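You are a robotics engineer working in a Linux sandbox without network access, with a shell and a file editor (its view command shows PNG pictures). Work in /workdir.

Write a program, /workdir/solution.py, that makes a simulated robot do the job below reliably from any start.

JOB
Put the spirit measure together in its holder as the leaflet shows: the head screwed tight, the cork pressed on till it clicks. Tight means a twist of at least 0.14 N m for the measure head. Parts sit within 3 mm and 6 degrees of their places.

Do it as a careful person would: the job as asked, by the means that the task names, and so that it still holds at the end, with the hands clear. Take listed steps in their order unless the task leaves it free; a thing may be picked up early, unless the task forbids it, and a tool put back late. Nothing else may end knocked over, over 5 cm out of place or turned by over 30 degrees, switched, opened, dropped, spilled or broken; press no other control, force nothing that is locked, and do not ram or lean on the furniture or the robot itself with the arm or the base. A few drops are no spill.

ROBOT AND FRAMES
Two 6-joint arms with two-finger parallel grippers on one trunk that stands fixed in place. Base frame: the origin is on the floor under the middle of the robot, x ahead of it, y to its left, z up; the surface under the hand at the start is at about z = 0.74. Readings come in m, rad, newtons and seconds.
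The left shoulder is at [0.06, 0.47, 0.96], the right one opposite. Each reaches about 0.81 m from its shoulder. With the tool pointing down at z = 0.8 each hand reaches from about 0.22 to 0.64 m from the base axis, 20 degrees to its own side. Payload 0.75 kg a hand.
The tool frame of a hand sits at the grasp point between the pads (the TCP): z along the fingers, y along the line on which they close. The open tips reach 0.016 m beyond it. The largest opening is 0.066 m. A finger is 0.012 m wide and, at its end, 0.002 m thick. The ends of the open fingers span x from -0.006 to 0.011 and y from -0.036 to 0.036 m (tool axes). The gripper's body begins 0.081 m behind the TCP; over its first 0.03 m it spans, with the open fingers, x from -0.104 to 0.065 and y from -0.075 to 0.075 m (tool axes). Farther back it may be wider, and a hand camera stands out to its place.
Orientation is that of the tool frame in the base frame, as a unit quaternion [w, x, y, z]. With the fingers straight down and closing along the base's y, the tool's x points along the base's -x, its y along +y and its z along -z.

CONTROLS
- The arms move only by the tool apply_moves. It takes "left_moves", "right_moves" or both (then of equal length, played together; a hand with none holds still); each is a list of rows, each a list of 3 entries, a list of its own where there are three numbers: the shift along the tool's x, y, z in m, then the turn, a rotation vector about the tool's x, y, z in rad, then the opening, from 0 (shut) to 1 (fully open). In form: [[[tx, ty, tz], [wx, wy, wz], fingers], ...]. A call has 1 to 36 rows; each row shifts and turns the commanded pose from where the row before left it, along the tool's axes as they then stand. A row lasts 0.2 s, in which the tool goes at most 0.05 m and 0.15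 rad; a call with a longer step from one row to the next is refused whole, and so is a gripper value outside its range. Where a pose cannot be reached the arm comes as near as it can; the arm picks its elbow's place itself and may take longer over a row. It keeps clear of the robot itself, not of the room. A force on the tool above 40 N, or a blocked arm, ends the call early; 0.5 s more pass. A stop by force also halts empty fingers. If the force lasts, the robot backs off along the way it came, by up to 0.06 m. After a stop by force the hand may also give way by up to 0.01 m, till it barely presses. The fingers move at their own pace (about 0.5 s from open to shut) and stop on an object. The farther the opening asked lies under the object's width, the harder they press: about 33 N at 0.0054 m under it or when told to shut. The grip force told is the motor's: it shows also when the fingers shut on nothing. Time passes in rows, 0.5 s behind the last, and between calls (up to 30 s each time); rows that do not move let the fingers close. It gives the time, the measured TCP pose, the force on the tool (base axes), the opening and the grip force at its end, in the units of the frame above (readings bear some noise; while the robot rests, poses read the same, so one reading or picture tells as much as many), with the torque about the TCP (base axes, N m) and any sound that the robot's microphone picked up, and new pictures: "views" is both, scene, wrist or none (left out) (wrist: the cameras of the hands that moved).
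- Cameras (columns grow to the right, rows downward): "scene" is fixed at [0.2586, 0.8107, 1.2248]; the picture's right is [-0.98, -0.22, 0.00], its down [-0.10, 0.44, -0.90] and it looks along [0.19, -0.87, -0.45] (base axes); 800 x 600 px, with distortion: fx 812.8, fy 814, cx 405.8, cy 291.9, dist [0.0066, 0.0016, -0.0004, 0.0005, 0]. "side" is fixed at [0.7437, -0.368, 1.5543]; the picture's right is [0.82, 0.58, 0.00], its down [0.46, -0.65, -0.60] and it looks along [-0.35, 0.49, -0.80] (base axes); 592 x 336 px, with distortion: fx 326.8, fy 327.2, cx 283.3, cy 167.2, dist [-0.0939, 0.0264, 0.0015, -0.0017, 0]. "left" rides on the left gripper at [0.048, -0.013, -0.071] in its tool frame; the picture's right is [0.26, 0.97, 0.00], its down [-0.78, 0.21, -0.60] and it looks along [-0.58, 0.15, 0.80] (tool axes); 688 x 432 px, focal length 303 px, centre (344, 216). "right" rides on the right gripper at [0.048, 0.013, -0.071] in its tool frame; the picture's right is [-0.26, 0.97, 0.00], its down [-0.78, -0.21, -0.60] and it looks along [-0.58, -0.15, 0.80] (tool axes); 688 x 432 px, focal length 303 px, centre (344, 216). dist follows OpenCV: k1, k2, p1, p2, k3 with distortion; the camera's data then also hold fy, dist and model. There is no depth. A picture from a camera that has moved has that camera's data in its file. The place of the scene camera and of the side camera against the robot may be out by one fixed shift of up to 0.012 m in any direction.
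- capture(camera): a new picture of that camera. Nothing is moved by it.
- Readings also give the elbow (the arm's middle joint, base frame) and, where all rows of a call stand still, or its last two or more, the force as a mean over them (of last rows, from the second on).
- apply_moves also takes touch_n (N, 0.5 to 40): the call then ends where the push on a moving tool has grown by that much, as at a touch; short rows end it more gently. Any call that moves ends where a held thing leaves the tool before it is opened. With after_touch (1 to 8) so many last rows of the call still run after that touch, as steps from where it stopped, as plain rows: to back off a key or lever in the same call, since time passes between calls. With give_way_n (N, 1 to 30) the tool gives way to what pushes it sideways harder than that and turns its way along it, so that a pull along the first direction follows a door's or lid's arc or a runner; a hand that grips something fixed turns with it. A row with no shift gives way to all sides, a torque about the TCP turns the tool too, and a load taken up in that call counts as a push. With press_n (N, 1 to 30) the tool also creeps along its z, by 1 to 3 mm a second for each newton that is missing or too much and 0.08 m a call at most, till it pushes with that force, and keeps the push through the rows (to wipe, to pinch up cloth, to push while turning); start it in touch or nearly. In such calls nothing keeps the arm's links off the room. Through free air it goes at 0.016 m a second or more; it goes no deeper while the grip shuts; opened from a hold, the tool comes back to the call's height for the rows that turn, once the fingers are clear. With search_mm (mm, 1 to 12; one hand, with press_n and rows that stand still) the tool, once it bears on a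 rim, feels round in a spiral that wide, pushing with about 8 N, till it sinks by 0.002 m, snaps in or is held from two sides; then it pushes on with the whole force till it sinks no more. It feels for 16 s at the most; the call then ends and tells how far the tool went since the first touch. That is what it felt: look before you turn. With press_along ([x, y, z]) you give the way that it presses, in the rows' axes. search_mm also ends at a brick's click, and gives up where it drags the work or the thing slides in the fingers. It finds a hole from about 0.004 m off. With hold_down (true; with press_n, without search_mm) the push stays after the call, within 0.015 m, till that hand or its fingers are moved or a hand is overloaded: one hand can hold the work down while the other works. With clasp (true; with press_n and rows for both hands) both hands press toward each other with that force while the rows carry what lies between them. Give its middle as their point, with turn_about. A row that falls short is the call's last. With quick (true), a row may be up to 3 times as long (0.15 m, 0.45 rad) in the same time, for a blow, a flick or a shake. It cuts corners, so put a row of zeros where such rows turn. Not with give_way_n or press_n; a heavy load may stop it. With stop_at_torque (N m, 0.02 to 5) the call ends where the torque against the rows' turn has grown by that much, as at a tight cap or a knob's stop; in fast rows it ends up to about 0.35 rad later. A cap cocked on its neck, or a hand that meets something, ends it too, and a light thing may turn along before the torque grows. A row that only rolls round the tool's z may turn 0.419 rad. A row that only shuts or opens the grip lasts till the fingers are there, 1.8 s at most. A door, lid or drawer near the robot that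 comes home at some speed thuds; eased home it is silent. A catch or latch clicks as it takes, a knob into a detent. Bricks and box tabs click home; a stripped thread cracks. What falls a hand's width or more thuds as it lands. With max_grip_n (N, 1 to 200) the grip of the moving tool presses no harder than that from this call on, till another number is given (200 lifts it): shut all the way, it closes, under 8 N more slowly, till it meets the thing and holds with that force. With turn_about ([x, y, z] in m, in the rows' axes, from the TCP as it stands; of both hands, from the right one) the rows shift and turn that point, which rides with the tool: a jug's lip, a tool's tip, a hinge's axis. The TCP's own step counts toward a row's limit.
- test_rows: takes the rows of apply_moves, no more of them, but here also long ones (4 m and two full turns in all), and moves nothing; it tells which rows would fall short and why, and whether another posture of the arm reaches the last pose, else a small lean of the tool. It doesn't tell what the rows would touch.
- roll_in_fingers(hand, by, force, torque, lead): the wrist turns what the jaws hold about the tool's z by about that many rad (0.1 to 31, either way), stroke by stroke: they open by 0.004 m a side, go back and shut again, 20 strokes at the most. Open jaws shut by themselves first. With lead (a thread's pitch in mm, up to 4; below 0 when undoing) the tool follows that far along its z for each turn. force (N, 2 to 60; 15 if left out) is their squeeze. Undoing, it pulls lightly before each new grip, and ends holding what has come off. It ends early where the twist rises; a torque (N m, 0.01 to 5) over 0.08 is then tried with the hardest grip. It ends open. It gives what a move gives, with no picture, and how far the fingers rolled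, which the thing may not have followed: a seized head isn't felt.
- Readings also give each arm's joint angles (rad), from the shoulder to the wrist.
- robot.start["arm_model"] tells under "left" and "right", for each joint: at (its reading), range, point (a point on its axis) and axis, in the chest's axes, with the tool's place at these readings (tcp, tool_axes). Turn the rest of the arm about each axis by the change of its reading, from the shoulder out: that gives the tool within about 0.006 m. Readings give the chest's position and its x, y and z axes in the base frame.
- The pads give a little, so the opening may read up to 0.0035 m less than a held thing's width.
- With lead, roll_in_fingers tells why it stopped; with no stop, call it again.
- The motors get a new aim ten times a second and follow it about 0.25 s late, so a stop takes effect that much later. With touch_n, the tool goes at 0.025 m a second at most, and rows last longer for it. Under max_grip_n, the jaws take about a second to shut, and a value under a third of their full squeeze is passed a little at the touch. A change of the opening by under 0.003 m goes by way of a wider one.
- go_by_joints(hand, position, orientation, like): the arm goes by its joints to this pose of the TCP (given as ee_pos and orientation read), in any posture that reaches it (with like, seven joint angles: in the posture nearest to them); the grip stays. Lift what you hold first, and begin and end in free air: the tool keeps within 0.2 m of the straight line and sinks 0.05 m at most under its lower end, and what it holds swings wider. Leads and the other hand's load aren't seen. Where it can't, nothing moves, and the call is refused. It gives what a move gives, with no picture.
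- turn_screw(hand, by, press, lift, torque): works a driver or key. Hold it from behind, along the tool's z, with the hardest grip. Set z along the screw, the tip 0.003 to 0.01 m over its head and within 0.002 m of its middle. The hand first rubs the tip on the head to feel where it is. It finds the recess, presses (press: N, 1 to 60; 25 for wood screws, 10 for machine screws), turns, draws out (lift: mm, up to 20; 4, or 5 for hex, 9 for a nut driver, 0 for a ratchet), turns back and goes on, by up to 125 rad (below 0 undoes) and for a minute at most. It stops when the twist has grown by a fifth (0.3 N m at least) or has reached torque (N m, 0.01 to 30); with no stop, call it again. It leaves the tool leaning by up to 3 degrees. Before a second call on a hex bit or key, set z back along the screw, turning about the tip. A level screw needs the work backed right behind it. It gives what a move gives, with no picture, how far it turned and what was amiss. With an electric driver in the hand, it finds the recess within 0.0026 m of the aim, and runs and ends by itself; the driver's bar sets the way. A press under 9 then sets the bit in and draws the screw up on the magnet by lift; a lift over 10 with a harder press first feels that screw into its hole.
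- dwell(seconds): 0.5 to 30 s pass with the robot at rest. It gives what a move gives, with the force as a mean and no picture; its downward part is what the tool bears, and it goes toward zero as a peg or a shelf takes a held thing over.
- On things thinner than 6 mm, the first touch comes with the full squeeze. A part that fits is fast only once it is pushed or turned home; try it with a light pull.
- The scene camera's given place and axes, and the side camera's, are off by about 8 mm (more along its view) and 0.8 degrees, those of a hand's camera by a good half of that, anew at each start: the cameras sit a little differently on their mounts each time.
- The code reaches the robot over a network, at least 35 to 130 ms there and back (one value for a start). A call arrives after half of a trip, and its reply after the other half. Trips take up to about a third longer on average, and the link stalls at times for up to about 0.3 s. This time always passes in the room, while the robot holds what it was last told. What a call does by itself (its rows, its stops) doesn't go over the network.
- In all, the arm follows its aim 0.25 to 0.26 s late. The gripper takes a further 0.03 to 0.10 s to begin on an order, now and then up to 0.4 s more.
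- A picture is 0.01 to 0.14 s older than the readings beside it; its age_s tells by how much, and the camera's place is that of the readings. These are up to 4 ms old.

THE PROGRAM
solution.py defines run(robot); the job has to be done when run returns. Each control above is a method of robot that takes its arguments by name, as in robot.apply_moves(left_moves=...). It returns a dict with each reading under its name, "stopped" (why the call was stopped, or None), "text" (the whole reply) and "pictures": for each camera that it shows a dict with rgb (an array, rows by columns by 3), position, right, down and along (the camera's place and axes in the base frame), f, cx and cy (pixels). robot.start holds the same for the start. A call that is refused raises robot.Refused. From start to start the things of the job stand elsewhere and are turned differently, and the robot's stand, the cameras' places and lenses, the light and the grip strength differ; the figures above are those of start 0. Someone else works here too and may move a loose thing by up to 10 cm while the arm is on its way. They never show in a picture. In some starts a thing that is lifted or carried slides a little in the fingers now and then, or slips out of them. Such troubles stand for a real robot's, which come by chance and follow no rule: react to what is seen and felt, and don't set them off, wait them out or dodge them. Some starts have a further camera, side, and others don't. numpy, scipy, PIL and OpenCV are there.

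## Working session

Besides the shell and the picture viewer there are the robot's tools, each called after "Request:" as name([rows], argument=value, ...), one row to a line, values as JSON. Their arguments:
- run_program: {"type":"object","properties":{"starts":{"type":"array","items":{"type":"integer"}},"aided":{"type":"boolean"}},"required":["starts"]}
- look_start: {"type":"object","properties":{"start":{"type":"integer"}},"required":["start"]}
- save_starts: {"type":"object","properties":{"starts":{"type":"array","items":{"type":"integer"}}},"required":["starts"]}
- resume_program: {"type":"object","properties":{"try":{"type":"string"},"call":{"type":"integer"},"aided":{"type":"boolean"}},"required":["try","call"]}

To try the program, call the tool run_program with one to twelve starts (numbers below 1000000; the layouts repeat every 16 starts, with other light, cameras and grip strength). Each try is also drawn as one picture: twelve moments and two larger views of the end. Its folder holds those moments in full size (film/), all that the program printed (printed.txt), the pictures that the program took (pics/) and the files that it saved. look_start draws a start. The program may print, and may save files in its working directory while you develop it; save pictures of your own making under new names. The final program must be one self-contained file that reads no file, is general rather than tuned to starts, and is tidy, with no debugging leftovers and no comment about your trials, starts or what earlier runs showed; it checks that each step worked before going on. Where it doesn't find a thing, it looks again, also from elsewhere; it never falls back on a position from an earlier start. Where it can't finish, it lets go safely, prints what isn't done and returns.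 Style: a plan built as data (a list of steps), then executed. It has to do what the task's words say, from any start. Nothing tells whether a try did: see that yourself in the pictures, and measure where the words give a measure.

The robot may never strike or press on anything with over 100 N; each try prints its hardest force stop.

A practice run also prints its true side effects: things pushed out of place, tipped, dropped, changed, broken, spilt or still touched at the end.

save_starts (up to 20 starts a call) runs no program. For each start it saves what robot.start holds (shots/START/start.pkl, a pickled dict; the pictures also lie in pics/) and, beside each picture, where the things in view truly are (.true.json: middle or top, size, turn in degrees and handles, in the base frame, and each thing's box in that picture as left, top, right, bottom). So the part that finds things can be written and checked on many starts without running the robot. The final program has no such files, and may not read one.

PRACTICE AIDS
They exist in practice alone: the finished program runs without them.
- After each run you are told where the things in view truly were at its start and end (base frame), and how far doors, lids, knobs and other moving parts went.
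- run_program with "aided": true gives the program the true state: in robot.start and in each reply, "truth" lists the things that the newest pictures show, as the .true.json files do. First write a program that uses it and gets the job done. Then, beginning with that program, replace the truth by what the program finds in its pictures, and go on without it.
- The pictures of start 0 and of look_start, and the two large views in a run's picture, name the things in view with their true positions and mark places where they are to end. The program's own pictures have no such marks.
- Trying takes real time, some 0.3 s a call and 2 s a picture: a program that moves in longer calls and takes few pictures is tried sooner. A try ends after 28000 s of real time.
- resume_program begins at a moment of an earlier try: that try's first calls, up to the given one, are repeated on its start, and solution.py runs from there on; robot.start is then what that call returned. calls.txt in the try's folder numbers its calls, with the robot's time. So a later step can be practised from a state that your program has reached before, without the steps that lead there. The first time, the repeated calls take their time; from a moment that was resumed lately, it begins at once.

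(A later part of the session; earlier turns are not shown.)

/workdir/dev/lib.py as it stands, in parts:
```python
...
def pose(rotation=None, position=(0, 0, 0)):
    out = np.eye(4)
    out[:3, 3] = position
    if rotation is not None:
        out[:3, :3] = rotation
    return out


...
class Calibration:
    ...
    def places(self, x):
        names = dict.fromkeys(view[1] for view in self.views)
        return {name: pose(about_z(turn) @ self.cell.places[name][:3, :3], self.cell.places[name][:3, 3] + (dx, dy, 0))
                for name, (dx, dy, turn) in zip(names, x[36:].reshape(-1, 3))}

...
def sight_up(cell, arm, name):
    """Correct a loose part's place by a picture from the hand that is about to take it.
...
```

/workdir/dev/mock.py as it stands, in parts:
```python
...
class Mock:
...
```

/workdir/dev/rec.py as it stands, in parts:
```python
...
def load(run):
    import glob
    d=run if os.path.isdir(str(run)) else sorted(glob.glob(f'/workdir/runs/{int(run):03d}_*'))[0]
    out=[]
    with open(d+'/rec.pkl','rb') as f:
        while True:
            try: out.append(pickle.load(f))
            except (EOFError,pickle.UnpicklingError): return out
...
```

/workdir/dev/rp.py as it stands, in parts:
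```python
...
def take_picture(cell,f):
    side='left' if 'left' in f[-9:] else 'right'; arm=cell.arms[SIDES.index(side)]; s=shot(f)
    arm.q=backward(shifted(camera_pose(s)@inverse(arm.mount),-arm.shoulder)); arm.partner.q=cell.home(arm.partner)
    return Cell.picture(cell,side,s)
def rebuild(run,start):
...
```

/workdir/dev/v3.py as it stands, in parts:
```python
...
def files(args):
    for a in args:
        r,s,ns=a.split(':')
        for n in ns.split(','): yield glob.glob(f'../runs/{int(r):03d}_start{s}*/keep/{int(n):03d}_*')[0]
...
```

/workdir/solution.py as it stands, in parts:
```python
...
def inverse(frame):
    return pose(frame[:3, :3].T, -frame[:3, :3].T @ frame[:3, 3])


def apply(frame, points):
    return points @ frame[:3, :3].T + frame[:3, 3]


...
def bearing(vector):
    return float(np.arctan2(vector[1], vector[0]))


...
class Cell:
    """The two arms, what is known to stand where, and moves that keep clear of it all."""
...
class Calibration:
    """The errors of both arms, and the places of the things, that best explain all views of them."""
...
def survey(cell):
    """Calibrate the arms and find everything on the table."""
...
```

View /tmp/s89b.png

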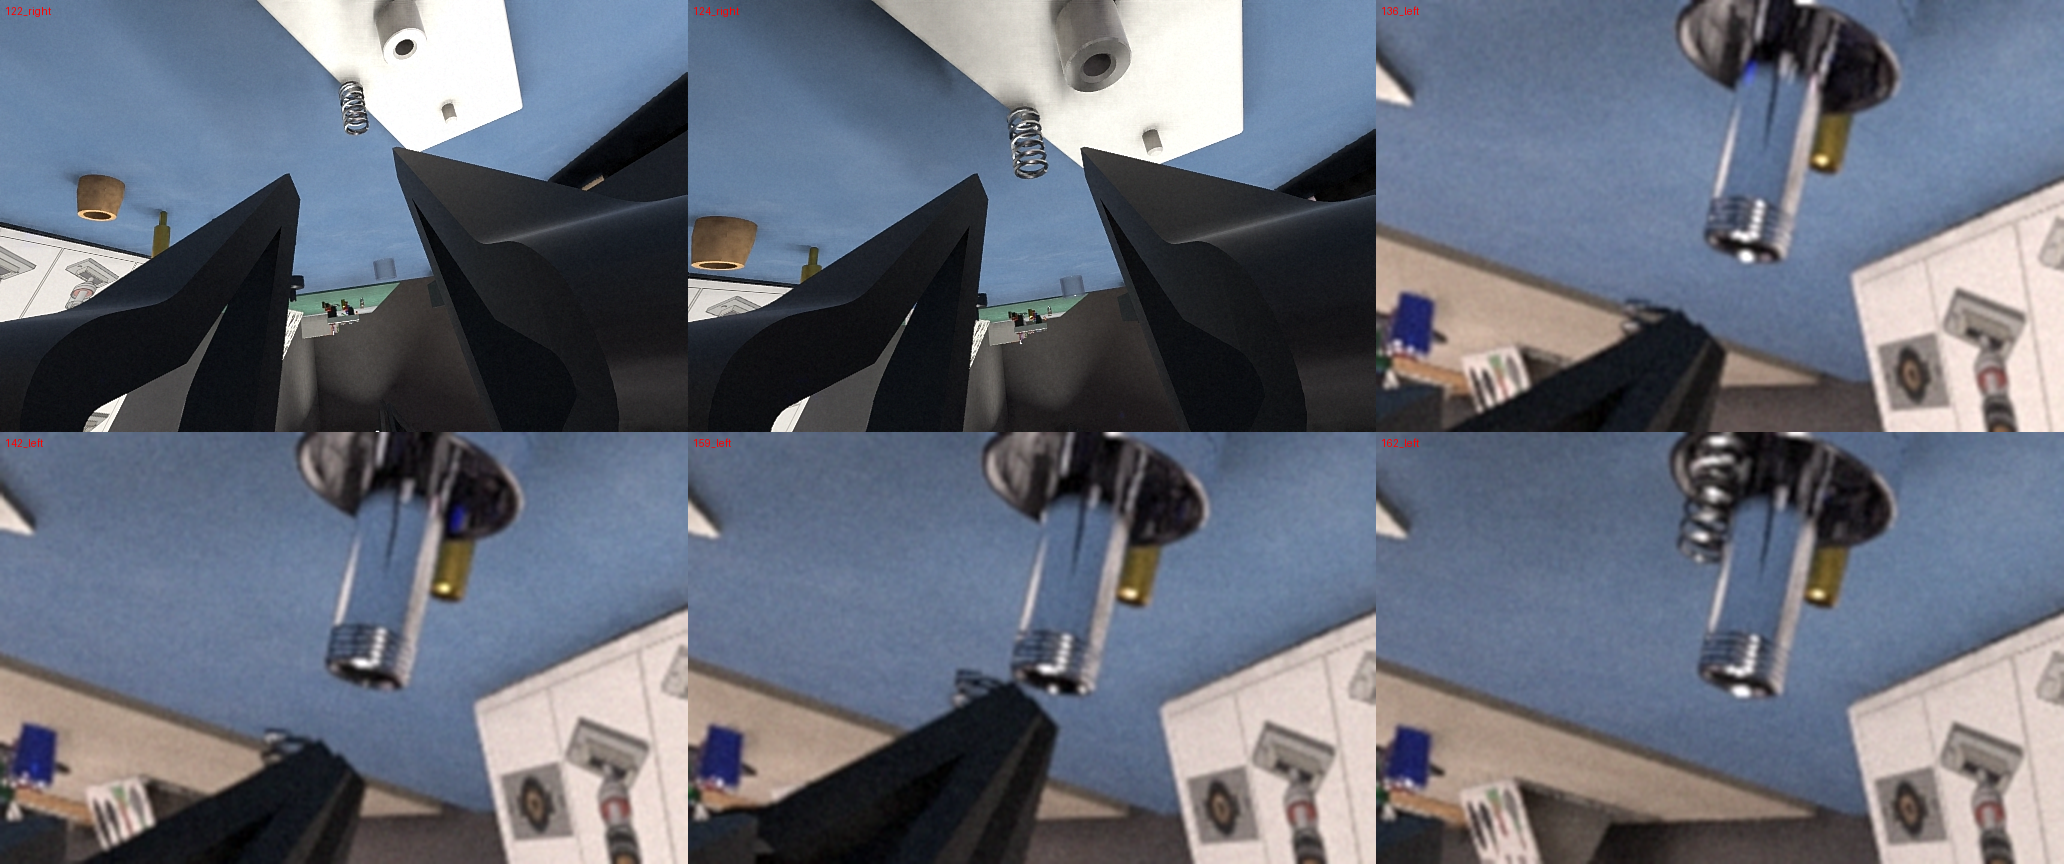

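```bash
cd /workdir; python - <<'E'
import json,glob
for s in (89,86,88):
    seen={}
    for f in glob.glob(f'shots/{s}/pics/*.true.json')+glob.glob(f'shots/{s}/*.true.json'):
        d=json.load(open(f))
        items=d if isinstance(d,list) else d.get('things',d)
        for it in (items if isinstance(items,list) else [dict(v,name=k) for k,v in items.items()]):
            seen[it.get('name')]={k:v for k,v in it.items() if k not in('box','name')}
    print(s)
    for k,v in seen.items(): print('  ',k,str(v)[:200])
E
sed -n 625,675p solution.py; sed -n 1180,1286p solution.py
```

```text
89
   measure body {'centre': [0.371, 0.145, 0.787], 'size': [0.064, 0.049, 0.094], 'yaw': 24.0, 'tilt': 0, 'foot_top_z': [0.74, 0.834]}
   measure spring {'centre': [0.372, -0.177, 0.759], 'size': [0.012, 0.011, 0.022], 'yaw': 157.0, 'tilt': 0, 'foot_top_z': [0.748, 0.77]}
   brass plunger {'centre': [0.538, -0.054, 0.763], 'size': [0.012, 0.012, 0.046], 'yaw': 91.0, 'tilt': 0, 'foot_top_z': [0.74, 0.786]}
   red seal {'centre': [0.385, -0.262, 0.76], 'size': [0.042, 0.042, 0.005], 'yaw': -58.0, 'tilt': 0, 'foot_top_z': [0.758, 0.763]}
   clear chamber {'centre': [0.32, 0.312, 0.758], 'size': [0.042, 0.042, 0.036], 'yaw': 153.0, 'tilt': 0, 'foot_top_z': [0.74, 0.776]}
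   measure head {'centre': [0.515, 0.362, 0.765], 'size': [0.051, 0.051, 0.051], 'yaw': 163.0, 'tilt': 0, 'foot_top_z': [0.74, 0.791]}
   tapered cork {'centre': [0.545, -0.113, 0.752], 'size': [0.025, 0.025, 0.024], 'yaw': -95.0, 'tilt': 0, 'foot_top_z': [0.74, 0.764]}
   draining board {'centre': [0.353, -0.21, 0.751], 'size': [0.2, 0.07, 0.023], 'yaw': -58.0, 'tilt': 0, 'foot_top_z': [0.74, 0.763]}
86
   measure body {'centre': [0.449, 0.253, 0.787], 'size': [0.064, 0.049, 0.094], 'yaw': -38.0, 'tilt': 0, 'foot_top_z': [0.74, 0.834]}
   measure spring {'centre': [0.547, -0.142, 0.751], 'size': [0.012, 0.011, 0.022], 'yaw': -3.0, 'tilt': 0, 'foot_top_z': [0.74, 0.762]}
   brass plunger {'centre': [0.471, -0.157, 0.763], 'size': [0.012, 0.012, 0.046], 'yaw': -91.0, 'tilt': 0, 'foot_top_z': [0.74, 0.786]}
   red seal {'centre': [0.377, -0.226, 0.76], 'size': [0.042, 0.042, 0.005], 'yaw': -89.0, 'tilt': 0, 'foot_top_z': [0.758, 0.763]}
   clear chamber {'centre': [0.303, 0.133, 0.758], 'size': [0.042, 0.042, 0.036], 'yaw': 9.0, 'tilt': 0, 'foot_top_z': [0.74, 0.776]}
   measure head {'centre': [0.415, 0.08, 0.765], 'size': [0.051, 0.051, 0.051], 'yaw': 4.0, 'tilt': 0, 'foot_top_z': [0.74, 0.791]}
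   tapered cork {'centre': [0.525, -0.227, 0.752], 'size': [0.025, 0.025, 0.024], 'yaw': 90.0, 'tilt': 0, 'foot_top_z': [0.74, 0.764]}
   draining board {'centre': [0.376, -0.164, 0.751], 'size': [0.2, 0.07, 0.023], 'yaw': -89.0, 'tilt': 0, 'foot_top_z': [0.74, 0.763]}
   leaflet {'centre': [0.753, 0.0, 0.873], 'size': [0.42, 0.193, 0.265], 'yaw': -83.0, 'tilt': 0, 'foot_top_z': [0.74, 1.005]}
88
   measure body {'centre': [0.357, 0.141, 0.787], 'size': [0.064, 0.049, 0.094], 'yaw': -117.0, 'tilt': 0, 'foot_top_z': [0.74, 0.834]}
   measure spring {'centre': [0.346, 0.073, 0.751], 'size': [0.012, 0.011, 0.022], 'yaw': -11.0, 'tilt': 0, 'foot_top_z': [0.74, 0.762]}
   brass plunger {'centre': [0.586, 0.021, 0.763], 'size': [0.012, 0.012, 0.046], 'yaw': -2.0, 'tilt': 0, 'foot_top_z': [0.74, 0.786]}
   red seal {'centre': [0.374, -0.207, 0.76], 'size': [0.042, 0.042, 0.005], 'yaw': -72.0, 'tilt': 0, 'foot_top_z': [0.758, 0.763]}
   clear chamber {'centre': [0.344, 0.287, 0.758], 'size': [0.042, 0.042, 0.036], 'yaw': -179.0, 'tilt': 0, 'foot_top_z': [0.74, 0.776]}
   measure head {'centre': [0.461, 0.415, 0.765], 'size': [0.051, 0.051, 0.051], 'yaw': -81.0, 'tilt': 0, 'foot_top_z': [0.74, 0.791]}
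   tapered cork {'centre': [0.55, -0.188, 0.752], 'size': [0.025, 0.025, 0.024], 'yaw': -112.0, 'tilt': 0, 'foot_top_z': [0.74, 0.764]}
   draining board {'centre': [0.355, -0.148, 0.751], 'size': [0.2, 0.07, 0.023], 'yaw': -72.0, 'tilt': 0, 'foot_top_z': [0.74, 0.763]}
SHAPES = {
    "holder": Shape(
        lines=rectangle(28.7, 53.7, 7.6) + block_lines(14.5, 37.5, 8, 20) + rectangle(9.5, 32.5, 18) + rectangle(9.5, 32.5, 8),
        faces=lid(28.7, 53.7, 7.6) + walls(14.5, 37.5, 8, 20) + walls(11.5, 34.5, 8, 20) + walls(9.5, 32.5, 8, 18),
        solids=[(29, 54, 0, 9), (14.5, 37.5, 0, 20)]),
    "board": Shape(
        lines=rectangle(99.7, 34.7, 7.7), faces=lid(99.7, 34.7, 7.7), solids=[(100, 35, 0, 8), (72, 8, 0, 21)]),
    "leaflet": Shape(
        lines=[((0, -210, 0), (0, 210, 0)), ((193, -210, 265), (193, 210, 265)),
               ((0, -210, 0), (193, -210, 265)), ((0, 210, 0), (193, 210, 265))],
        faces=[((0, -210, 0), (0, 210, 0), (193, -210, 265))]),
    "body": Shape(
        profile=[(5.8, 10), (5.8, 24), (24, 40), (24, 55), (22.5, 55), (21.7, 46), (9, 46), (9, 93.6), (7.6, 93.6), (7, 46)],
        rings=[(24.1, 40.2), (24, 55), (22.5, 55.2), (9, 93.6), (7.6, 93.7)], sides=[(24.1, 40, 24.1, 55), (9, 56, 9, 93.6)],
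        lines=block_lines(9, 32, 0, 10), faces=lid(9, 32, 10) + walls(9, 32, 0, 10),
        solids=[(9, 32, 0, 10), (24, 26, 56), (9, 0, 94)]),
    "spring": Shape(
        rings=[(5.6, 0.3), (5.6, 21.7)], sides=[(5.5, 0, 5.5, 22)], solids=[(5.8, 0, 22)]),
    "coil": Shape(wires=[coil(5.1, 0.6, 21.4, 5.5)]),
    "plunger": Shape(
        profile=[(0, 0), (2.6, 0), (2.6, 12), (5.8, 14), (5.8, 45), (5.1, 45.6), (0, 45.6)],
        rings=[(2.5, 0.1), (5.8, 14), (5.1, 45.6)], sides=[(2.7, 0, 2.7, 12), (5.85, 14, 5.85, 45)],
        solids=[(2.6, 0, 13), (5.8, 13, 46)]),
    "seal": Shape(
        profile=[(9.7, 0.4), (20.5, 0.4), (20.6, 4.6), (9.7, 4.5), (9.7, 0.4)],
        rings=[(20.5, 0.4), (20.7, 4.8), (9.7, 4.5), (9.7, 0.4)], sides=[(20.6, 0.4, 20.6, 4.8)], solids=[(21, 0, 5)]),
    "chamber": Shape(
        rings=[(21, 0.2), (21, 35.8), (17.8, 35.8)], sides=[(21, 0, 21, 36)], solids=[(21, 0, 36)]),
    "head": Shape(
        profile=[(0, 0.7), (25, 0.7), (25.3, 6), (25.3, 21), (25, 23.5), (23, 25.6),
                 (6.6, 25.6), (6.6, 49.5), (5.2, 51), (0, 51)],
        rings=[(25, 0.7), (25, 23.5), (23.1, 25.6), (6.7, 49.5), (5.2, 51)], sides=[(25.4, 6, 25.4, 21), (6.7, 26, 6.7, 49.5)],
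        solids=[(25.5, 0, 26), (6.5, 0, 51)]),
    "cork": Shape(
        profile=[(6.9, 0), (12.3, 0), (12.3, 9), (9.8, 24), (6.9, 24), (6.9, 0)],
        rings=[(12.3, 0.1), (9.8, 24), (6.9, 24)], sides=[(12.3, 0, 12.3, 9), (12.3, 9, 9.8, 24)], solids=[(12.5, 0, 24)]),
}

# Where a thing's colour shows (radius, height), its brightness, warmth and greenness as logarithms, and their spread.
TINTS = {
    "board": ((26, 8), (5.35, 0.07, 0), (0.4, 0.2, 0.1)),
    "spring": ((2, 11), (4.5, -0.05, 0), (0.6, 0.18, 0.1)),
    "plunger": ((2, 30), (4.2, 0.65, 0.27), (0.8, 0.35, 0.12)),
    "seal": ((15.5, 4), (4.4, 1.2, -0.48), (0.7, 0.4, 0.2)),
    "chamber": ((10, 18), (4.65, -0.25, 0), (0.7, 0.35, 0.15)),
    "head": ((14, 14), (3.4, 0, -0.03), (0.6, 0.25, 0.15)),
    "cork": ((8, 9), (4.4, 0.6, 0.05), (0.6, 0.25, 0.1)),
}
RADIUS = {"body": 0.02, "spring": 0.006, "plunger": 0.006, "seal": 0.021, "chamber": 0.021, "head": 0.025, "cork": 0.012}
HEIGHT = {name: max(solid[-1] for solid in SHAPES[name].solids) for name in RADIUS}
PEG_SPACING, PEG_HEIGHT = 0.061, 0.018
                    self.add_view(arm)
            if len(self.views_of(arm)) < VIEWS_PER_ARM:
                raise Trouble(f"the {arm.side} camera does not make out the holder")


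# ---------------------------------------------------------------- looking round

SEARCH_ORDER = ("leaflet", "board", "seal", "cork", "head", "plunger", "chamber", "body", "spring")
TILES = lattice(np.arange(0.3, 0.75, 0.1), np.arange(-0.45, 0.5, 0.1))
LEAFLET_TILES = lattice([0.62, 0.72], span(0.3, 0.1))
FOUND, SURE = 0.3, 0.38
FALLEN = {"body": (0.7, 1.2, 1.73), "spring": (1.57,), "plunger": (1.57,), "seal": (0.4, 0.8, 1.25), "chamber": (0.6, 1.57),
          "head": (1.57, 2.18), "cork": (1.65, 3.14)}


def view_quality(picture, camera, spots):
    """How well a camera at some pose, as hampered as in the picture, would show some spots."""
    seen = apply(inverse(camera), spots)
    shown = picture.shows(seen) & picture.shows(seen + 0.025 * camera[2, :3])
    return shown * np.clip((0.6 - np.linalg.norm(seen, axis=1)) / 0.25, 0, 1)


def look_around(cell, tiles, pictures, most):
    """Take up to so many more pictures with each hand, until all the tiles have been seen well."""
    spots = (tiles[:, None] + lattice([-0.025, 0.025], [-0.025, 0.025])).reshape(-1, 2)
    spots = np.c_[spots, np.full(len(spots), TABLE)]
    coverage = sum((view_quality(picture, picture.pose, spots) for picture in pictures), np.zeros(len(spots)))
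    for arm in sorted(cell.arms, key=lambda arm: norm(arm.tool[:2, 3] - tiles.mean(0))):
        own = (spots[:, 1] * np.sign(arm.shoulder[1]) > -0.05) | (len(tiles) < len(TILES))
        for _ in range(most):
            wanted = own * np.clip(2.5 - coverage, 0, None) ** 2
            if wanted.mean() < 0.15:
                break
            cell.park(arm.partner)
            targets = spots[cell.random.choice(len(spots), 12, p=wanted / wanted.sum())]
            options = [q for target in targets for q in cell.viewpoints(arm, target, (0.22, 0.38), 25, (-0.3, 0.7))]
            q = max(options, default=None,
                    key=lambda q: wanted @ view_quality(arm.view, arm.camera_at(q), spots) / (6 + np.abs(q - arm.q).max()))
            if q is not None:
                cell.travel(arm, q, OPENING)
                pictures = pictures + [cell.picture(arm.side)]
                coverage += view_quality(pictures[-1], pictures[-1].pose, spots)
    return pictures


def survey(cell):
    """Calibrate the arms and find everything on the table."""
    calibration = Calibration(cell)
    calibration.run()
    for arm in cell.arms:
        arm.view = calibration.views_of(arm)[-1]
    pictures, doubtful = look_around(cell, TILES, [], 5), []
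    for name in SEARCH_ORDER:
        tiles = LEAFLET_TILES if name == "leaflet" else TILES
        score, frame = search(name, upright_rests(name), tiles, pictures, cell.places, 6)
        if score > SURE:
            cell.places[name] = frame
        elif name in RADIUS:
            doubtful.append(name)
    for name in cell.places:
        if name != "leaflet":
            calibration.add_landmark(name, pictures)
    calibration.solve()
    cell.surveyed = True
    pictures = [picture.update() for picture in dict.fromkeys(pictures + [view[0] for view in calibration.views])]
    for name in doubtful:
        score, frame = search(name, upright_rests(name), TILES, pictures, cell.places, 12)
        if score > FOUND:
            cell.places[name] = frame
        else:
            recover(cell, name, None if frame is None else frame[:3, 3])


def rests(name):
    """The ways in which a part can rest: upright, and leaning or fallen over, the body also onto an end of its foot."""
    fallen = []
    for lean in FALLEN[name]:
        tipped = pose(about_y(lean) @ about_z(np.pi / 2 * (lean > 1.5))) @ pose(None, -UP * HEIGHT[name] / 2)
        tipped = shifted(tipped, -UP * lowest_point(name, tipped))
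        fallen += [pose(about_z(turn)) @ tipped for turn in (np.arange(18) * np.pi / 9 if lean < 3 else [0])]
    return upright_rests(name), fallen


def find_again(cell, name, near):
    """Look for a part that isn't where it was thought to be: round that place first, then all over the table."""
    cell.places.pop(name, None)
    around = [] if near is None else [near[:2] + lattice(span(0.1, 0.1), span(0.1, 0.1))]
    for tiles in around + [TILES, TILES]:
        cell.surveyed = False
        try:
            pictures = look_around(cell, tiles, [], 3 if len(tiles) < len(TILES) else 5)
        finally:
            cell.surveyed = True
        results = [search(name, kind, tiles, pictures, cell.places, 10) for kind in rests(name)]
        score, frame = max(results[0], (0.87 * results[1][0], results[1][1]), key=lambda pair: pair[0])
        if score > FOUND:
            cell.places[name] = frame
            return True
    return False


def recover(cell, name, near):
    if not find_again(cell, name, near):
        raise Trouble(f"the {name} is not to be seen")


# ---------------------------------------------------------------- choosing grips
```

```bash
cd /workdir/dev; export PYTHONPATH=.:$PYTHONPATH; cat > sp3.py <<'E'
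from rp import *
import time
run='/workdir/runs/037_start89'
cell=rebuild(run,89)
left,right=cell.arms
right.width=0.0325
for n in ('122','124'):
    p=take_picture(cell,f'{run}/pics/{n}_right.png')
    cell.picture=lambda side,p=p:p
    before=cell.places['spring'].copy()
    sight_up(cell,right,'spring'); print(n,before[:3,3],cell.places['spring'][:3,3], 'cam',p.pose[:3,3])
    del cell.picture
E
timeout 100 python sp3.py
```

```text
122 [ 0.382 -0.172  0.74 ] [ 0.377 -0.165  0.74 ] cam [ 0.389 -0.29   0.854]
124 [ 0.377 -0.165  0.74 ] [ 0.377 -0.163  0.74 ] cam [ 0.38  -0.263  0.819]
```

```bash
cd /workdir; python - <<'E'
import json,glob,os
for s in sorted(map(int,os.listdir('shots'))):
    seen={}
    for f in glob.glob(f'shots/{s}/pics/*.true.json')+glob.glob(f'shots/{s}/*.true.json'):
        d=json.load(open(f))
        items=d if isinstance(d,list) else d.get('things',d)
        for it in (items if isinstance(items,list) else [dict(v,name=k) for k,v in items.items()]):
            seen[it.get('name')]=it
    odd={k:(v['centre'],v['foot_top_z'],v['tilt']) for k,v in seen.items() if 'foot_top_z' in v and k!='red seal' and (v['foot_top_z'][0]>0.742 or v['tilt']>3)}
    print(s,s%16,odd, seen.get('measure spring',{}).get('centre'), seen.get('draining board',{}).get('centre'))
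E
grep -n "def upright_rests" -A14 solution.py; grep -n "^def search" -B45 -A50 solution.py; grep -n "def choose" -A40 solution.py
```

```text
0 0 {} [0.558, 0.085, 0.751] [0.409, -0.177, 0.751]
1 1 {} [0.614, -0.045, 0.751] [0.381, -0.128, 0.751]
2 2 {} [0.504, -0.106, 0.751] [0.503, -0.317, 0.751]
3 3 {} [0.538, -0.068, 0.751] [0.619, -0.203, 0.751]
4 4 {} [0.51, 0.059, 0.751] [0.51, -0.287, 0.751]
5 5 {} [0.572, 0.006, 0.751] [0.511, -0.278, 0.751]
6 6 {} [0.547, -0.142, 0.751] [0.376, -0.164, 0.751]
7 7 {} [0.615, 0.086, 0.751] [0.461, -0.106, 0.751]
8 8 {} [0.346, 0.073, 0.751] [0.355, -0.148, 0.751]
9 9 {'measure spring': ([0.372, -0.177, 0.759], [0.748, 0.77], 0)} [0.372, -0.177, 0.759] None
10 10 {} [0.501, -0.059, 0.751] [0.543, -0.189, 0.751]
11 11 {} [0.519, -0.163, 0.751] [0.394, -0.201, 0.751]
12 12 {'brass plunger': ([0.504, -0.235, 0.771], [0.748, 0.794], 0)} [0.512, -0.16, 0.751] [0.475, -0.286, 0.751]
13 13 {} [0.659, -0.13, 0.751] [0.419, -0.188, 0.751]
14 14 {'brass plunger': ([0.477, -0.124, 0.771], [0.748, 0.794], 0)} [0.535, -0.107, 0.751] [0.545, -0.327, 0.751]
15 15 {} [0.389, -0.122, 0.751] [0.575, -0.196, 0.751]
75 11 {} [0.519, -0.163, 0.751] [0.394, -0.201, 0.751]
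76 12 {'brass plunger': ([0.504, -0.235, 0.771], [0.748, 0.794], 0)} [0.512, -0.16, 0.751] [0.475, -0.286, 0.751]
77 13 {} [0.659, -0.13, 0.751] None
78 14 {'brass plunger': ([0.477, -0.124, 0.771], [0.748, 0.794], 0)} [0.535, -0.107, 0.751] [0.545, -0.327, 0.751]
80 0 {} [0.558, 0.085, 0.751] [0.409, -0.177, 0.751]
86 6 {} [0.547, -0.142, 0.751] [0.376, -0.164, 0.751]
88 8 {} [0.346, 0.073, 0.751] [0.355, -0.148, 0.751]
89 9 {'measure spring': ([0.372, -0.177, 0.759], [0.748, 0.77], 0)} [0.372, -0.177, 0.759] [0.353, -0.21, 0.751]
983:def upright_rests(name):
984-    turns = {"leaflet": span(0.36, 0.06), "board": np.arange(15) * np.pi / 15, "body": np.arange(4) * np.pi / 4}
985-    return [pose(about_z(turn)) for turn in turns.get(name, [0])]
986-
987-
988-def settle(name, rough, pictures, others):
989-    """The likeliest poses near a rough one; a part that has fallen over may point either way."""
990-    def swept(turns):
991-        frames = [turned(rough, UP * turn, middle(name, rough)) for turn in turns]
992-        return max(sweep(name, frames, 0.008, 0.002, pictures, 2.0), key=lambda pair: pair[0])[1]
993-
994-    def fitted(start):
995-        def moved(x):
996-            return shifted(turned(start, x[3:], middle(name, start)), x[:3])
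997-
964-
965-def freedom(name):
966-    """How far a fit may shift and turn a thing that stands somewhere."""
967-    return [0.005] * 3 + [0.01, 0.01, 1e-4 if name in RADIUS and name != "body" else 0.1]
968-
969-
970-def judge(name, frame, pictures, places):
971-    """Fit a thing in each picture that shows it well. Gives (picture, pose, information, share) for each."""
972-    verdicts = []
973-    for picture in pictures:
974-        sight = sight_of(picture, name, frame, places).trace()
975-        whole = len(sight_of(picture, name, frame).trace(everywhere=True).points)
976-        if len(sight.points) > max(12, whole * (0.55 if name in RADIUS else 0.25)):
977-            start = sweep(name, [frame], 0.004, 0.001, [picture], 1.5, places)[0][1]
978-            fitted, information, tally = refine(name, start, [picture], freedom(name), [4, 3, 2, 2], places)
979-            verdicts.append((picture, fitted, information, share(tally) * min(1, 0.5 + tint_of(name, fitted, picture))))
980-    return verdicts
981-
982-
983-def upright_rests(name):
984-    turns = {"leaflet": span(0.36, 0.06), "board": np.arange(15) * np.pi / 15, "body": np.arange(4) * np.pi / 4}
985-    return [pose(about_z(turn)) for turn in turns.get(name, [0])]
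986-
987-
988-def settle(name, rough, pictures, others):
989-    """The likeliest poses near a rough one; a part that has fallen over may point either way."""
990-    def swept(turns):
991-        frames = [turned(rough, UP * turn, middle(name, rough)) for turn in turns]
992-        return max(sweep(name, frames, 0.008, 0.002, pictures, 2.0), key=lambda pair: pair[0])[1]
993-
994-    def fitted(start):
995-        def moved(x):
996-            return shifted(turned(start, x[3:], middle(name, start)), x[:3])
997-
998-        propped = name == "seal" or lean_of(rough) < 1
999-        sigma = [0.003, 0.003] + ([0.003, 0.2, 0.2] if propped else [1e-5, 1e-4, 1e-4]) + [0.1]
1000-        return moved(fit(lambda x: [sight_of(picture, name, moved(x), others) for picture in pictures], sigma, [6, 4, 3, 2])[0])
1001-
1002-    if lean_of(rough) > 0.2:
1003-        return [fitted(swept(way + span(0.18, 0.06))) for way in ((0, np.pi) if name in ("plunger", "cork") else (0,))]
1004-    frame = swept(span(0.8, 0.1) if name == "body" else [0] if name in RADIUS else span(0.12, 0.03))
1005-    in_peg = name == "seal" and TABLE + ground(others, name, frame[None, :3, 3])[0] > frame[2, 3] + 0.009
1006-    return [] if in_peg else [frame]
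1007-
1008-
1009:def search(name, rests, centres, pictures, places, count):
1010-    """The score and the pose of the likeliest place within 0.05 of some centres, for a thing that rests in one of some ways."""
1011-    others = {other: frame for other, frame in places.items() if other != name}
1012-    views = [picture.masked(silhouettes(others)) for picture in pictures]
1013-    step = {"leaflet": 0.007, "board": 0.007, "body": 0.004, "head": 0.004, "seal": 0.004}.get(name, 0.0025)
1014-    levels, shifts = {}, lattice(span(0.05, step), span(0.05, step), [0])
1015-    for centre in centres:
1016-        shifts[:, 2] = ground(others, name, shifts + (*centre, 0))
1017-        for level in np.unique(shifts[np.isfinite(shifts[:, 2]), 2]):
1018-            free = shifts[shifts[:, 2] == level]
1019-            for rest in rests:
1020-                frame = standing(*centre) @ rest
1021-                scores = scan(name, frame, free, views, max(2.0, step / 0.002))
1022-                levels.setdefault(level, []).append((scores.max(), shifted(frame, free[scores.argmax()])))
1023-    best = []
1024-    for rough in [frame for level, found in levels.items() for frame in peaks(found, 2 if level else count, 0.02)]:
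1025-        for frame in settle(name, rough, views, others):
1026-            verdicts = judge(name, frame, pictures, others)
1027-            best.append((sum(verdict[3] for verdict in verdicts) / (len(verdicts) + 0.3), frame))
1028-    return max(best, key=lambda pair: pair[0], default=(0, None))
1029-
1030-
1031-# ---------------------------------------------------------------- calibration on the holder
1032-
1033-ERROR_SIGMA = np.array([0.015, 0.015, 0.015, 0.04, 0.04, 0.04] + [0.005] * 3 + [0.008, 0.012, 0.006] + [0.005] * 3 + [0.01] * 3)
1034-VIEW_NOISE = np.array([0.2 * MM] * 3 + [0.002] * 3)
1035-VIEWS_PER_ARM = 6
1036-
1037-
1038-def holder_guesses(pictures):
1039-    """Where the holder may be, the likeliest place first."""
1040-    tiles = [standing(*spot) for spot in lattice(np.arange(0.3, 0.7, 0.08), span(0.4, 0.08), np.arange(12) * np.pi / 12)]
1041-    found = []
1042-    for picture in pictures:
1043-        for frame in peaks(sweep("holder", tiles, 0.04, 0.004, [picture], 2.0), 4, 0.03):
1044-            frame, _, tally = refine("holder", frame, [picture], [0.01] * 3 + [0.02, 0.02, 0.2], [5, 4, 3, 2])
1045-            found.append((share(tally), standing(*frame[:2, 3], bearing(frame[:3, 0]))))
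1046-    return peaks(found, 5, 0.04)
1047-
1048-
1049-def see_holder(picture, guess, reach):
1050-    """The holder's pose in a hand camera's frame and its covariance, or None if it doesn't show."""
1051-    turns = [guess @ pose(about_z(turn)) for turn in span(3 * reach, 0.06)]
1052-    frames = [shifted(turned, UP * height) for turned in turns for height in span(reach / 3, 0.006)]
1053-    best = None
1054-    for frame in peaks(sweep("holder", frames, reach, 0.002, [picture], 2.5), 3, 0.002):
1055-        frame, information, tally = refine("holder", frame, [picture], [0.02] * 3 + [0.1] * 3, [6, 5, 4, 3, 2, 2])
1056-        if best is None or share(tally) > best[0]:
1057-            best = share(tally), inverse(picture.pose) @ frame, np.linalg.inv(information) + np.diag(VIEW_NOISE ** 2)
1058-    return best[1:] if best[0] > 0.5 else None
1059-
1381:def choose(cell, part, seat):
1382-    """The best choice there is, if need be with less room to spare; some fallen parts may go in either end up."""
1383-    for caution in (1.0, 0.6, 0.3):
1384-        choice = best_choice(cell, part, seat, caution)
1385-        if not choice and part in (SPRING, SEAL, CHAMBER) and lean_of(cell.places[part.name]) > 1.1:
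1386-            cell.places[part.name] = cell.places[part.name] @ pose(about_y(np.pi), UP * HEIGHT[part.name])
1387-            choice = best_choice(cell, part, seat, caution)
1388-        if choice:
1389-            return choice
1390-    return None
1391-
1392-
1393-def hemmed_in(cell, part):
1394-    """Whether a part stands in the holder's way, or will be hard to get at once the parts before it are in."""
1395-    if norm((cell.places[part.name] - cell.places["holder"])[:2, 3]) > 0.12:
1396-        return False
1397-    later = copy.copy(cell)
1398-    later.places, later.built = dict(cell.places), list(cell.built)
1399-    for earlier in itertools.takewhile(lambda other: other is not part, PARTS.values()):
1400-        later.places[earlier.name] = seat_of(later, earlier)
1401-        later.built.append(earlier.name)
1402-    return over_holder(cell, cell.places[part.name]) or not best_choice(later, part, seat_of(later, part), 1.0)
1403-
1404-
1405-def seat_of(cell, part):
1406-    return cell.places[part.base] @ pose(None, UP * part.seat * MM)
1407-
1408-
1409-# ---------------------------------------------------------------- watching the work
1410-
1411-NUDGE = [0.001] * 3 + [0.004] * 3
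1412-SWAY = [0.0005, 0.0005, 0.0002, 0.004, 0.004, 0.004]
1413-SHOWN, PLAIN = 0.3, 0.41
1414-CLOSE_UP = {"spring": "coil"}
1415-SPIN = {"spring": 0.3, "body": 0.04}
1416-PHASES = {"body": (0, -0.1, 0.1, -0.2, 0.2, -0.3, 0.3), "spring": (0, 2.1, 4.2)}
1417-SIZE_DOUBT = 0.02
1418-HANGING = {"seal": (0.25, 0.5, 0.75, 1.0), "spring": (0.25,), "chamber": (0.12,), "body": (0.12,)}
1419-# Parts that the body mostly hides are known by their colour: how much higher up it shows, its weight and its greatest effect.
1420-COLOURED = {"seal": (0.0, 1.5, 1.0), "plunger": (0.013, 6.0, 1.6)}
1421-
```

```bash
cd /workdir; grep -n "^def ground" -A24 solution.py; grep -n "ground(" solution.py; ls -d runs/*_start{9,25,41,57,73,12,28,44,60,76,92,14,30,46,62,78,94} 2>/dev/null | tr '\n' ' '; grep -n "def sweep" -A14 solution.py; grep -n "^def scan" -A22 solution.py; grep -n "^def share" -A8 solution.py
```

```text
924:def ground(places, name, points):
925-    """How high above the table a thing would stand at some points; not a number where there is no room for it."""
926-    heights = np.zeros(len(points))
927-    for other, place in places.items():
928-        local = apply(inverse(place), points)
929-        x, y = np.abs(local[:, :2].T)
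930-        if other == name:
931-            continue
932-        if other == "leaflet":
933-            heights[(local[:, 0] > 0) & (y < 0.21)] = np.nan
934-        elif other in RADIUS:
935-            level = points * (1, 1, 0) + UP * middle(other, place)[2]
936-            heights[SHAPES[other].distance(apply(inverse(place), level)) < min(RADIUS.get(name, 0) - 0.004, 0.008)] = np.nan
937-        else:
938-            length, width, _, top = SHAPES[other].solids[0]
939-            on_peg = (other == "board") & (np.hypot(wrap(x, PEG_SPACING), y) < 0.012) & (x < length)
940-            heights[(x < length + 0.004) & (y < width + 0.004)] += 0.008 if name in RADIUS else np.nan
941-            heights[on_peg] += PEG_HEIGHT - top if name == "seal" else np.nan
942-    return heights
943-
944-
945-def middle(name, frame):
946-    return frame[:3, 3] + frame[:3, 2] * HEIGHT.get(name, 0) / 2
947-
948-
924:def ground(places, name, points):
1005:    in_peg = name == "seal" and TABLE + ground(others, name, frame[None, :3, 3])[0] > frame[2, 3] + 0.009
1016:        shifts[:, 2] = ground(others, name, shifts + (*centre, 0))
runs/002_start14 runs/011_start14 runs/011_start9 runs/012_start12 runs/022_start44 runs/023_start9 runs/024_start25 runs/024_start30 runs/028_start60 runs/032_start73 runs/033_start62 runs/034_start76 runs/034_start78 runs/037_start92 runs/037_start94 908:def sweep(name, frames, reach, step, pictures, blur, others=None):
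909-    """The best level shift from each of some poses, as (score, pose) pairs."""
910-    shifts = lattice(span(reach, step), span(reach, step), [0])
911-    scores = [scan(name, frame, shifts, pictures, blur, others) for frame in frames]
912-    return [(score.max(), shifted(frame, shifts[score.argmax()])) for score, frame in zip(scores, frames)]
913-
914-
915-def refine(name, frame, pictures, sigma, reaches, others=None):
916-    """Fit a thing's pose, starting from a guess; sigma is along and about its own axes.
917-
918-    Gives the pose, its information matrix and the tally of its outline.
919-    """
920-    x, information, tally = fit(lambda x: [sight_of(p, name, frame @ twist(x), others) for p in pictures], sigma, reaches)
921-    return frame @ twist(x), information, tally
922-
884:def scan(name, frame, shifts, pictures, blur, others=None):
885-    """How well a thing agrees with the pictures at each of many small shifts from a pose."""
886-    total, count = np.zeros(len(shifts)), 20
887-    some = frame[:3, 3] + shifts[::len(shifts) // 12 + 1]
888-    for picture in pictures:
889-        if name == "leaflet" or picture.shows(apply(inverse(picture.pose), some)).any():
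890-            sight = sight_of(picture, name, frame, others).trace(2.5 * blur, True)
891-            if len(sight.points):
892-                agreement, points = sight.match(shifts @ picture.pose[:3, :3], blur)
893-                weight = min(1, 40 / len(sight.points))
894-                total += weight * agreement * (0.3 + 0.7 * tint_match(name, frame, shifts, picture))
895-                count += weight * points
896-    return total / count
897-
898-
899-def peaks(candidates, count, spacing):
900-    """The best of (score, pose) pairs that lie well apart."""
901-    best = []
902-    for score, frame in sorted(candidates, key=lambda pair: -pair[0]):
903-        if len(best) < count and all(norm(frame[:3, 3] - other[:3, 3]) > spacing for other in best):
904-            best.append(frame)
905-    return best
906-
583:def share(tally):
584-    """The part of an outline that lies on edges; few points in view count for little."""
585-    hits, points = np.reshape(tally, (-1, 2)).sum(0)
586-    return hits / (points + 8)
587-
588-
589-# ---------------------------------------------------------------- what things look like
590-
591-def rectangle(a, b, z):
```

```bash
cd /workdir/dev; export PYTHONPATH=.:$PYTHONPATH; cat > sp4.py <<'E'
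from rp import *
import time
run='/workdir/runs/037_start89'
start=89
m=mock.Mock(start); cell=Cell(m); files=[f for f in sorted(glob.glob(run+'/pics/*.png')) if '/000_' not in f]
cell.travel=lambda *a,**k:None; cell.park=lambda a:None
def picture(camera,s=None): return Cell.picture(cell,camera,s) if s else take_picture(cell,files.pop(0))
cell.picture=picture; Calibration.next_view=lambda *a:None
lib.look_around=lambda *a:[take_picture(cell,files.pop(0)) for _ in range(10)]
j0=lib.judge
def judge(name,frame,pictures,places):
    v=j0(name,frame,pictures,places)
    if name=='spring': print('  judge',frame[:3,3],round(sum(x[3] for x in v)/(len(v)+.3),3),[(round(x[3],2),((x[1]-frame)[:3,3]*1000).round(1).tolist()) for x in v])
    return v
lib.judge=judge
s0=lib.search
def search(name,*a):
    r=s0(name,*a)
    if name in('spring','board'): print('search',name,r[0],r[1][:3,3],bearing(r[1][:3,0]))
    return r
lib.search=search
survey(cell)
print(cell.places['spring'][:3,3], apply(inverse(cell.places['board']),cell.places['spring'][:3,3]))
E
timeout 200 python sp4.py; grep -n "def add_landmark" -A28 ../solution.py;  grep -n "def solve" -A60 ../solution.py
```

```text
search board 0.7042048766151043 [ 0.356 -0.206  0.74 ] 2.124395102393195
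  judge [ 0.375 -0.172  0.74 ] 0.451 [(np.float64(0.47), [0.1, 1.0, -2.5]), (np.float64(0.46), [4.0, -0.5, 0.4]), (np.float64(0.55), [4.7, -1.4, 2.2])]
  judge [0.4   0.153 0.74 ] 0.067 [(np.float64(0.09), [-4.4, -6.4, -3.7])]
  judge [ 0.713 -0.27   0.74 ] 0.234 [(np.float64(0.13), [-2.9, 4.5, 1.1]), (np.float64(0.25), [3.0, 4.1, 2.4]), (np.float64(0.24), [-4.6, 4.1, -1.4]), (np.float64(0.34), [-0.5, 4.8, -0.1]), (np.float64(0.28), [-4.3, 4.6, -0.4])]
  judge [ 0.547 -0.125  0.74 ] 0.109 [(np.float64(0.09), [-1.4, -1.8, -0.2]), (np.float64(0.1), [-4.5, -4.9, -1.1]), (np.float64(0.17), [-5.3, 6.7, -1.1])]
  judge [0.337 0.327 0.74 ] 0.152 [(np.float64(0.09), [-1.4, 0.7, -0.6]), (np.float64(0.24), [3.4, 4.8, 0.7]), (np.float64(0.18), [2.0, 5.9, 1.3])]
  judge [0.633 0.018 0.74 ] 0.129 [(np.float64(0.09), [1.2, 1.6, 0.5]), (np.float64(0.13), [3.7, -2.5, 0.0]), (np.float64(0.14), [2.3, 0.9, 0.8]), (np.float64(0.2), [3.2, 4.1, 0.1])]
  judge [ 0.377 -0.173  0.748] 0.394 [(np.float64(0.33), [-0.4, 0.2, -1.9]), (np.float64(0.41), [-1.2, -1.7, -0.9]), (np.float64(0.55), [-3.0, -2.4, -0.3])]
  judge [ 0.485 -0.012  0.748] 0.194 [(np.float64(0.11), [-3.3, 2.9, 0.1]), (np.float64(0.34), [-3.0, -2.1, -1.1])]
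search spring 0.45147680876145213 [ 0.375 -0.172  0.74 ] 0.0
  judge [ 0.375 -0.172  0.74 ] 0.451 [(np.float64(0.47), [0.1, 1.0, -2.5]), (np.float64(0.46), [4.0, -0.5, 0.4]), (np.float64(0.55), [4.7, -1.4, 2.2])]
[ 0.382 -0.172  0.74 ] [ 0.017 -0.037  0.   ]
1120:    def add_landmark(self, name, pictures):
1121-        """Take in the views of a thing that stands on the table; its turn counts for nothing, its size for little."""
1122-        for picture, frame, information, score in judge(name, self.cell.places[name], pictures, self.cell.places):
1123-            if score > 0.4:
1124-                eye = inverse(frame) @ picture.pose[:, 3]
1125-                covariance = np.eye(6)
1126-                covariance[:3, :3] = np.linalg.inv(information)[:3, :3] + np.outer(eye[:3], eye[:3]) * 0.02 ** 2
1127-                covariance[:3, :3] += np.eye(3) * (0.4 * MM) ** 2
1128-                self.views.append((picture, name, inverse(picture.pose) @ frame, whitener(covariance)))
1129-
1130-    def next_view(self, arm, plain):
1131-        """The viewpoint that tells the most; a plain one has the holder in the middle of the picture."""
1132-        holder = self.cell.places["holder"]
1133-        doubt = np.linalg.inv(self.information)[self.columns(arm), self.columns(arm)]
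1134-
1135-        def gain(q):
1136-            seen = inverse(arm.camera_at(q)) @ holder
1137-            slopes = slopes_of(lambda errors: mismatch(arm.camera_at(q, errors), holder, seen), arm.errors)
1138-            slopes = slopes / VIEW_NOISE[:, None] / (seen[2, 3] / 0.2) ** 2
1139-            return np.linalg.slogdet(np.eye(6) + slopes @ doubt @ slopes.T)[1] - 0.7 * np.abs(q - arm.q).max()
1140-
1141-        options = self.cell.viewpoints(arm, holder[:3, 3], (0.19, 0.32), 300, (0, 0.7), 0.1 if plain else 0.4)
1142-        q = max(options, key=gain, default=None)
1143-        if q is None:
1144-            raise Trouble(f"the {arm.side} hand cannot look at the holder")
1145-        return q
1146-
1147-    def views_of(self, arm):
1148-        return [view[0] for view in self.views if view[0].arm is arm]
1112:    def solve(self):
1113-        x = np.r_[self.cell.arms[0].errors, self.cell.arms[1].errors, np.zeros(3 * len({view[1] for view in self.views}))]
1114-        result = least_squares(self.residuals, x, x_scale=0.01, max_nfev=12, ftol=1e-3)
1115-        self.information = result.jac.T @ result.jac
1116-        for arm in self.cell.arms:
1117-            arm.errors = result.x[self.columns(arm)]
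1118-        self.cell.places.update(self.places(result.x))
1119-
1120-    def add_landmark(self, name, pictures):
1121-        """Take in the views of a thing that stands on the table; its turn counts for nothing, its size for little."""
1122-        for picture, frame, information, score in judge(name, self.cell.places[name], pictures, self.cell.places):
1123-            if score > 0.4:
1124-                eye = inverse(frame) @ picture.pose[:, 3]
1125-                covariance = np.eye(6)
1126-                covariance[:3, :3] = np.linalg.inv(information)[:3, :3] + np.outer(eye[:3], eye[:3]) * 0.02 ** 2
1127-                covariance[:3, :3] += np.eye(3) * (0.4 * MM) ** 2
1128-                self.views.append((picture, name, inverse(picture.pose) @ frame, whitener(covariance)))
1129-
1130-    def next_view(self, arm, plain):
1131-        """The viewpoint that tells the most; a plain one has the holder in the middle of the picture."""
1132-        holder = self.cell.places["holder"]
1133-        doubt = np.linalg.inv(self.information)[self.columns(arm), self.columns(arm)]
1134-
1135-        def gain(q):
1136-            seen = inverse(arm.camera_at(q)) @ holder
1137-            slopes = slopes_of(lambda errors: mismatch(arm.camera_at(q, errors), holder, seen), arm.errors)
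1138-            slopes = slopes / VIEW_NOISE[:, None] / (seen[2, 3] / 0.2) ** 2
1139-            return np.linalg.slogdet(np.eye(6) + slopes @ doubt @ slopes.T)[1] - 0.7 * np.abs(q - arm.q).max()
1140-
1141-        options = self.cell.viewpoints(arm, holder[:3, 3], (0.19, 0.32), 300, (0, 0.7), 0.1 if plain else 0.4)
1142-        q = max(options, key=gain, default=None)
1143-        if q is None:
1144-            raise Trouble(f"the {arm.side} hand cannot look at the holder")
1145-        return q
1146-
1147-    def views_of(self, arm):
1148-        return [view[0] for view in self.views if view[0].arm is arm]
1149-
1150-    def add_view(self, arm):
1151-        first = not self.views_of(arm)
1152-        self.cell.travel(arm, self.next_view(arm, first))
1153-        picture = self.cell.picture(arm.side)
1154-        seen = see_holder(picture, self.cell.places["holder"], 0.05 if first else 0.02)
1155-        if seen:
1156-            self.views.append((picture, "holder", seen[0], whitener(seen[1])))
1157-            self.fingers[arm] = see_fingers(arm, [view.masked(robot=False) for view in self.views_of(arm)[-4:]])
1158-            self.solve()
1159-            picture.update()
1160-        return bool(seen)
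1161-
1162-    def run(self):
1163-        """Find the holder, and look at it from all round with both hands."""
1164-        cell = self.cell
1165-        for arm in cell.arms:
1166-            arm.grip(OPENING)
1167-        fixed = [cell.picture(name, shot) for name, shot in cell.robot.start["pictures"].items() if name not in SIDES]
1168-        for guess in holder_guesses(fixed):
1169-            cell.places["holder"] = guess
1170-            arm = cell.arms[int(guess[1, 3] < 0)]
1171-            cell.park(arm.partner)
1172-            if any(self.add_view(arm) for _ in range(2)):
```

```bash
cd /workdir; for r in 023_start9 024_start25 032_start73; do echo $r; grep -v "^ " runs/$r/printed.txt | grep -i "spring" | head -8| cut -c1-200; done
```

```text
023_start9
024_start25
032_start73grep: runs/023_start9/printed.txt: No such file or directory
```

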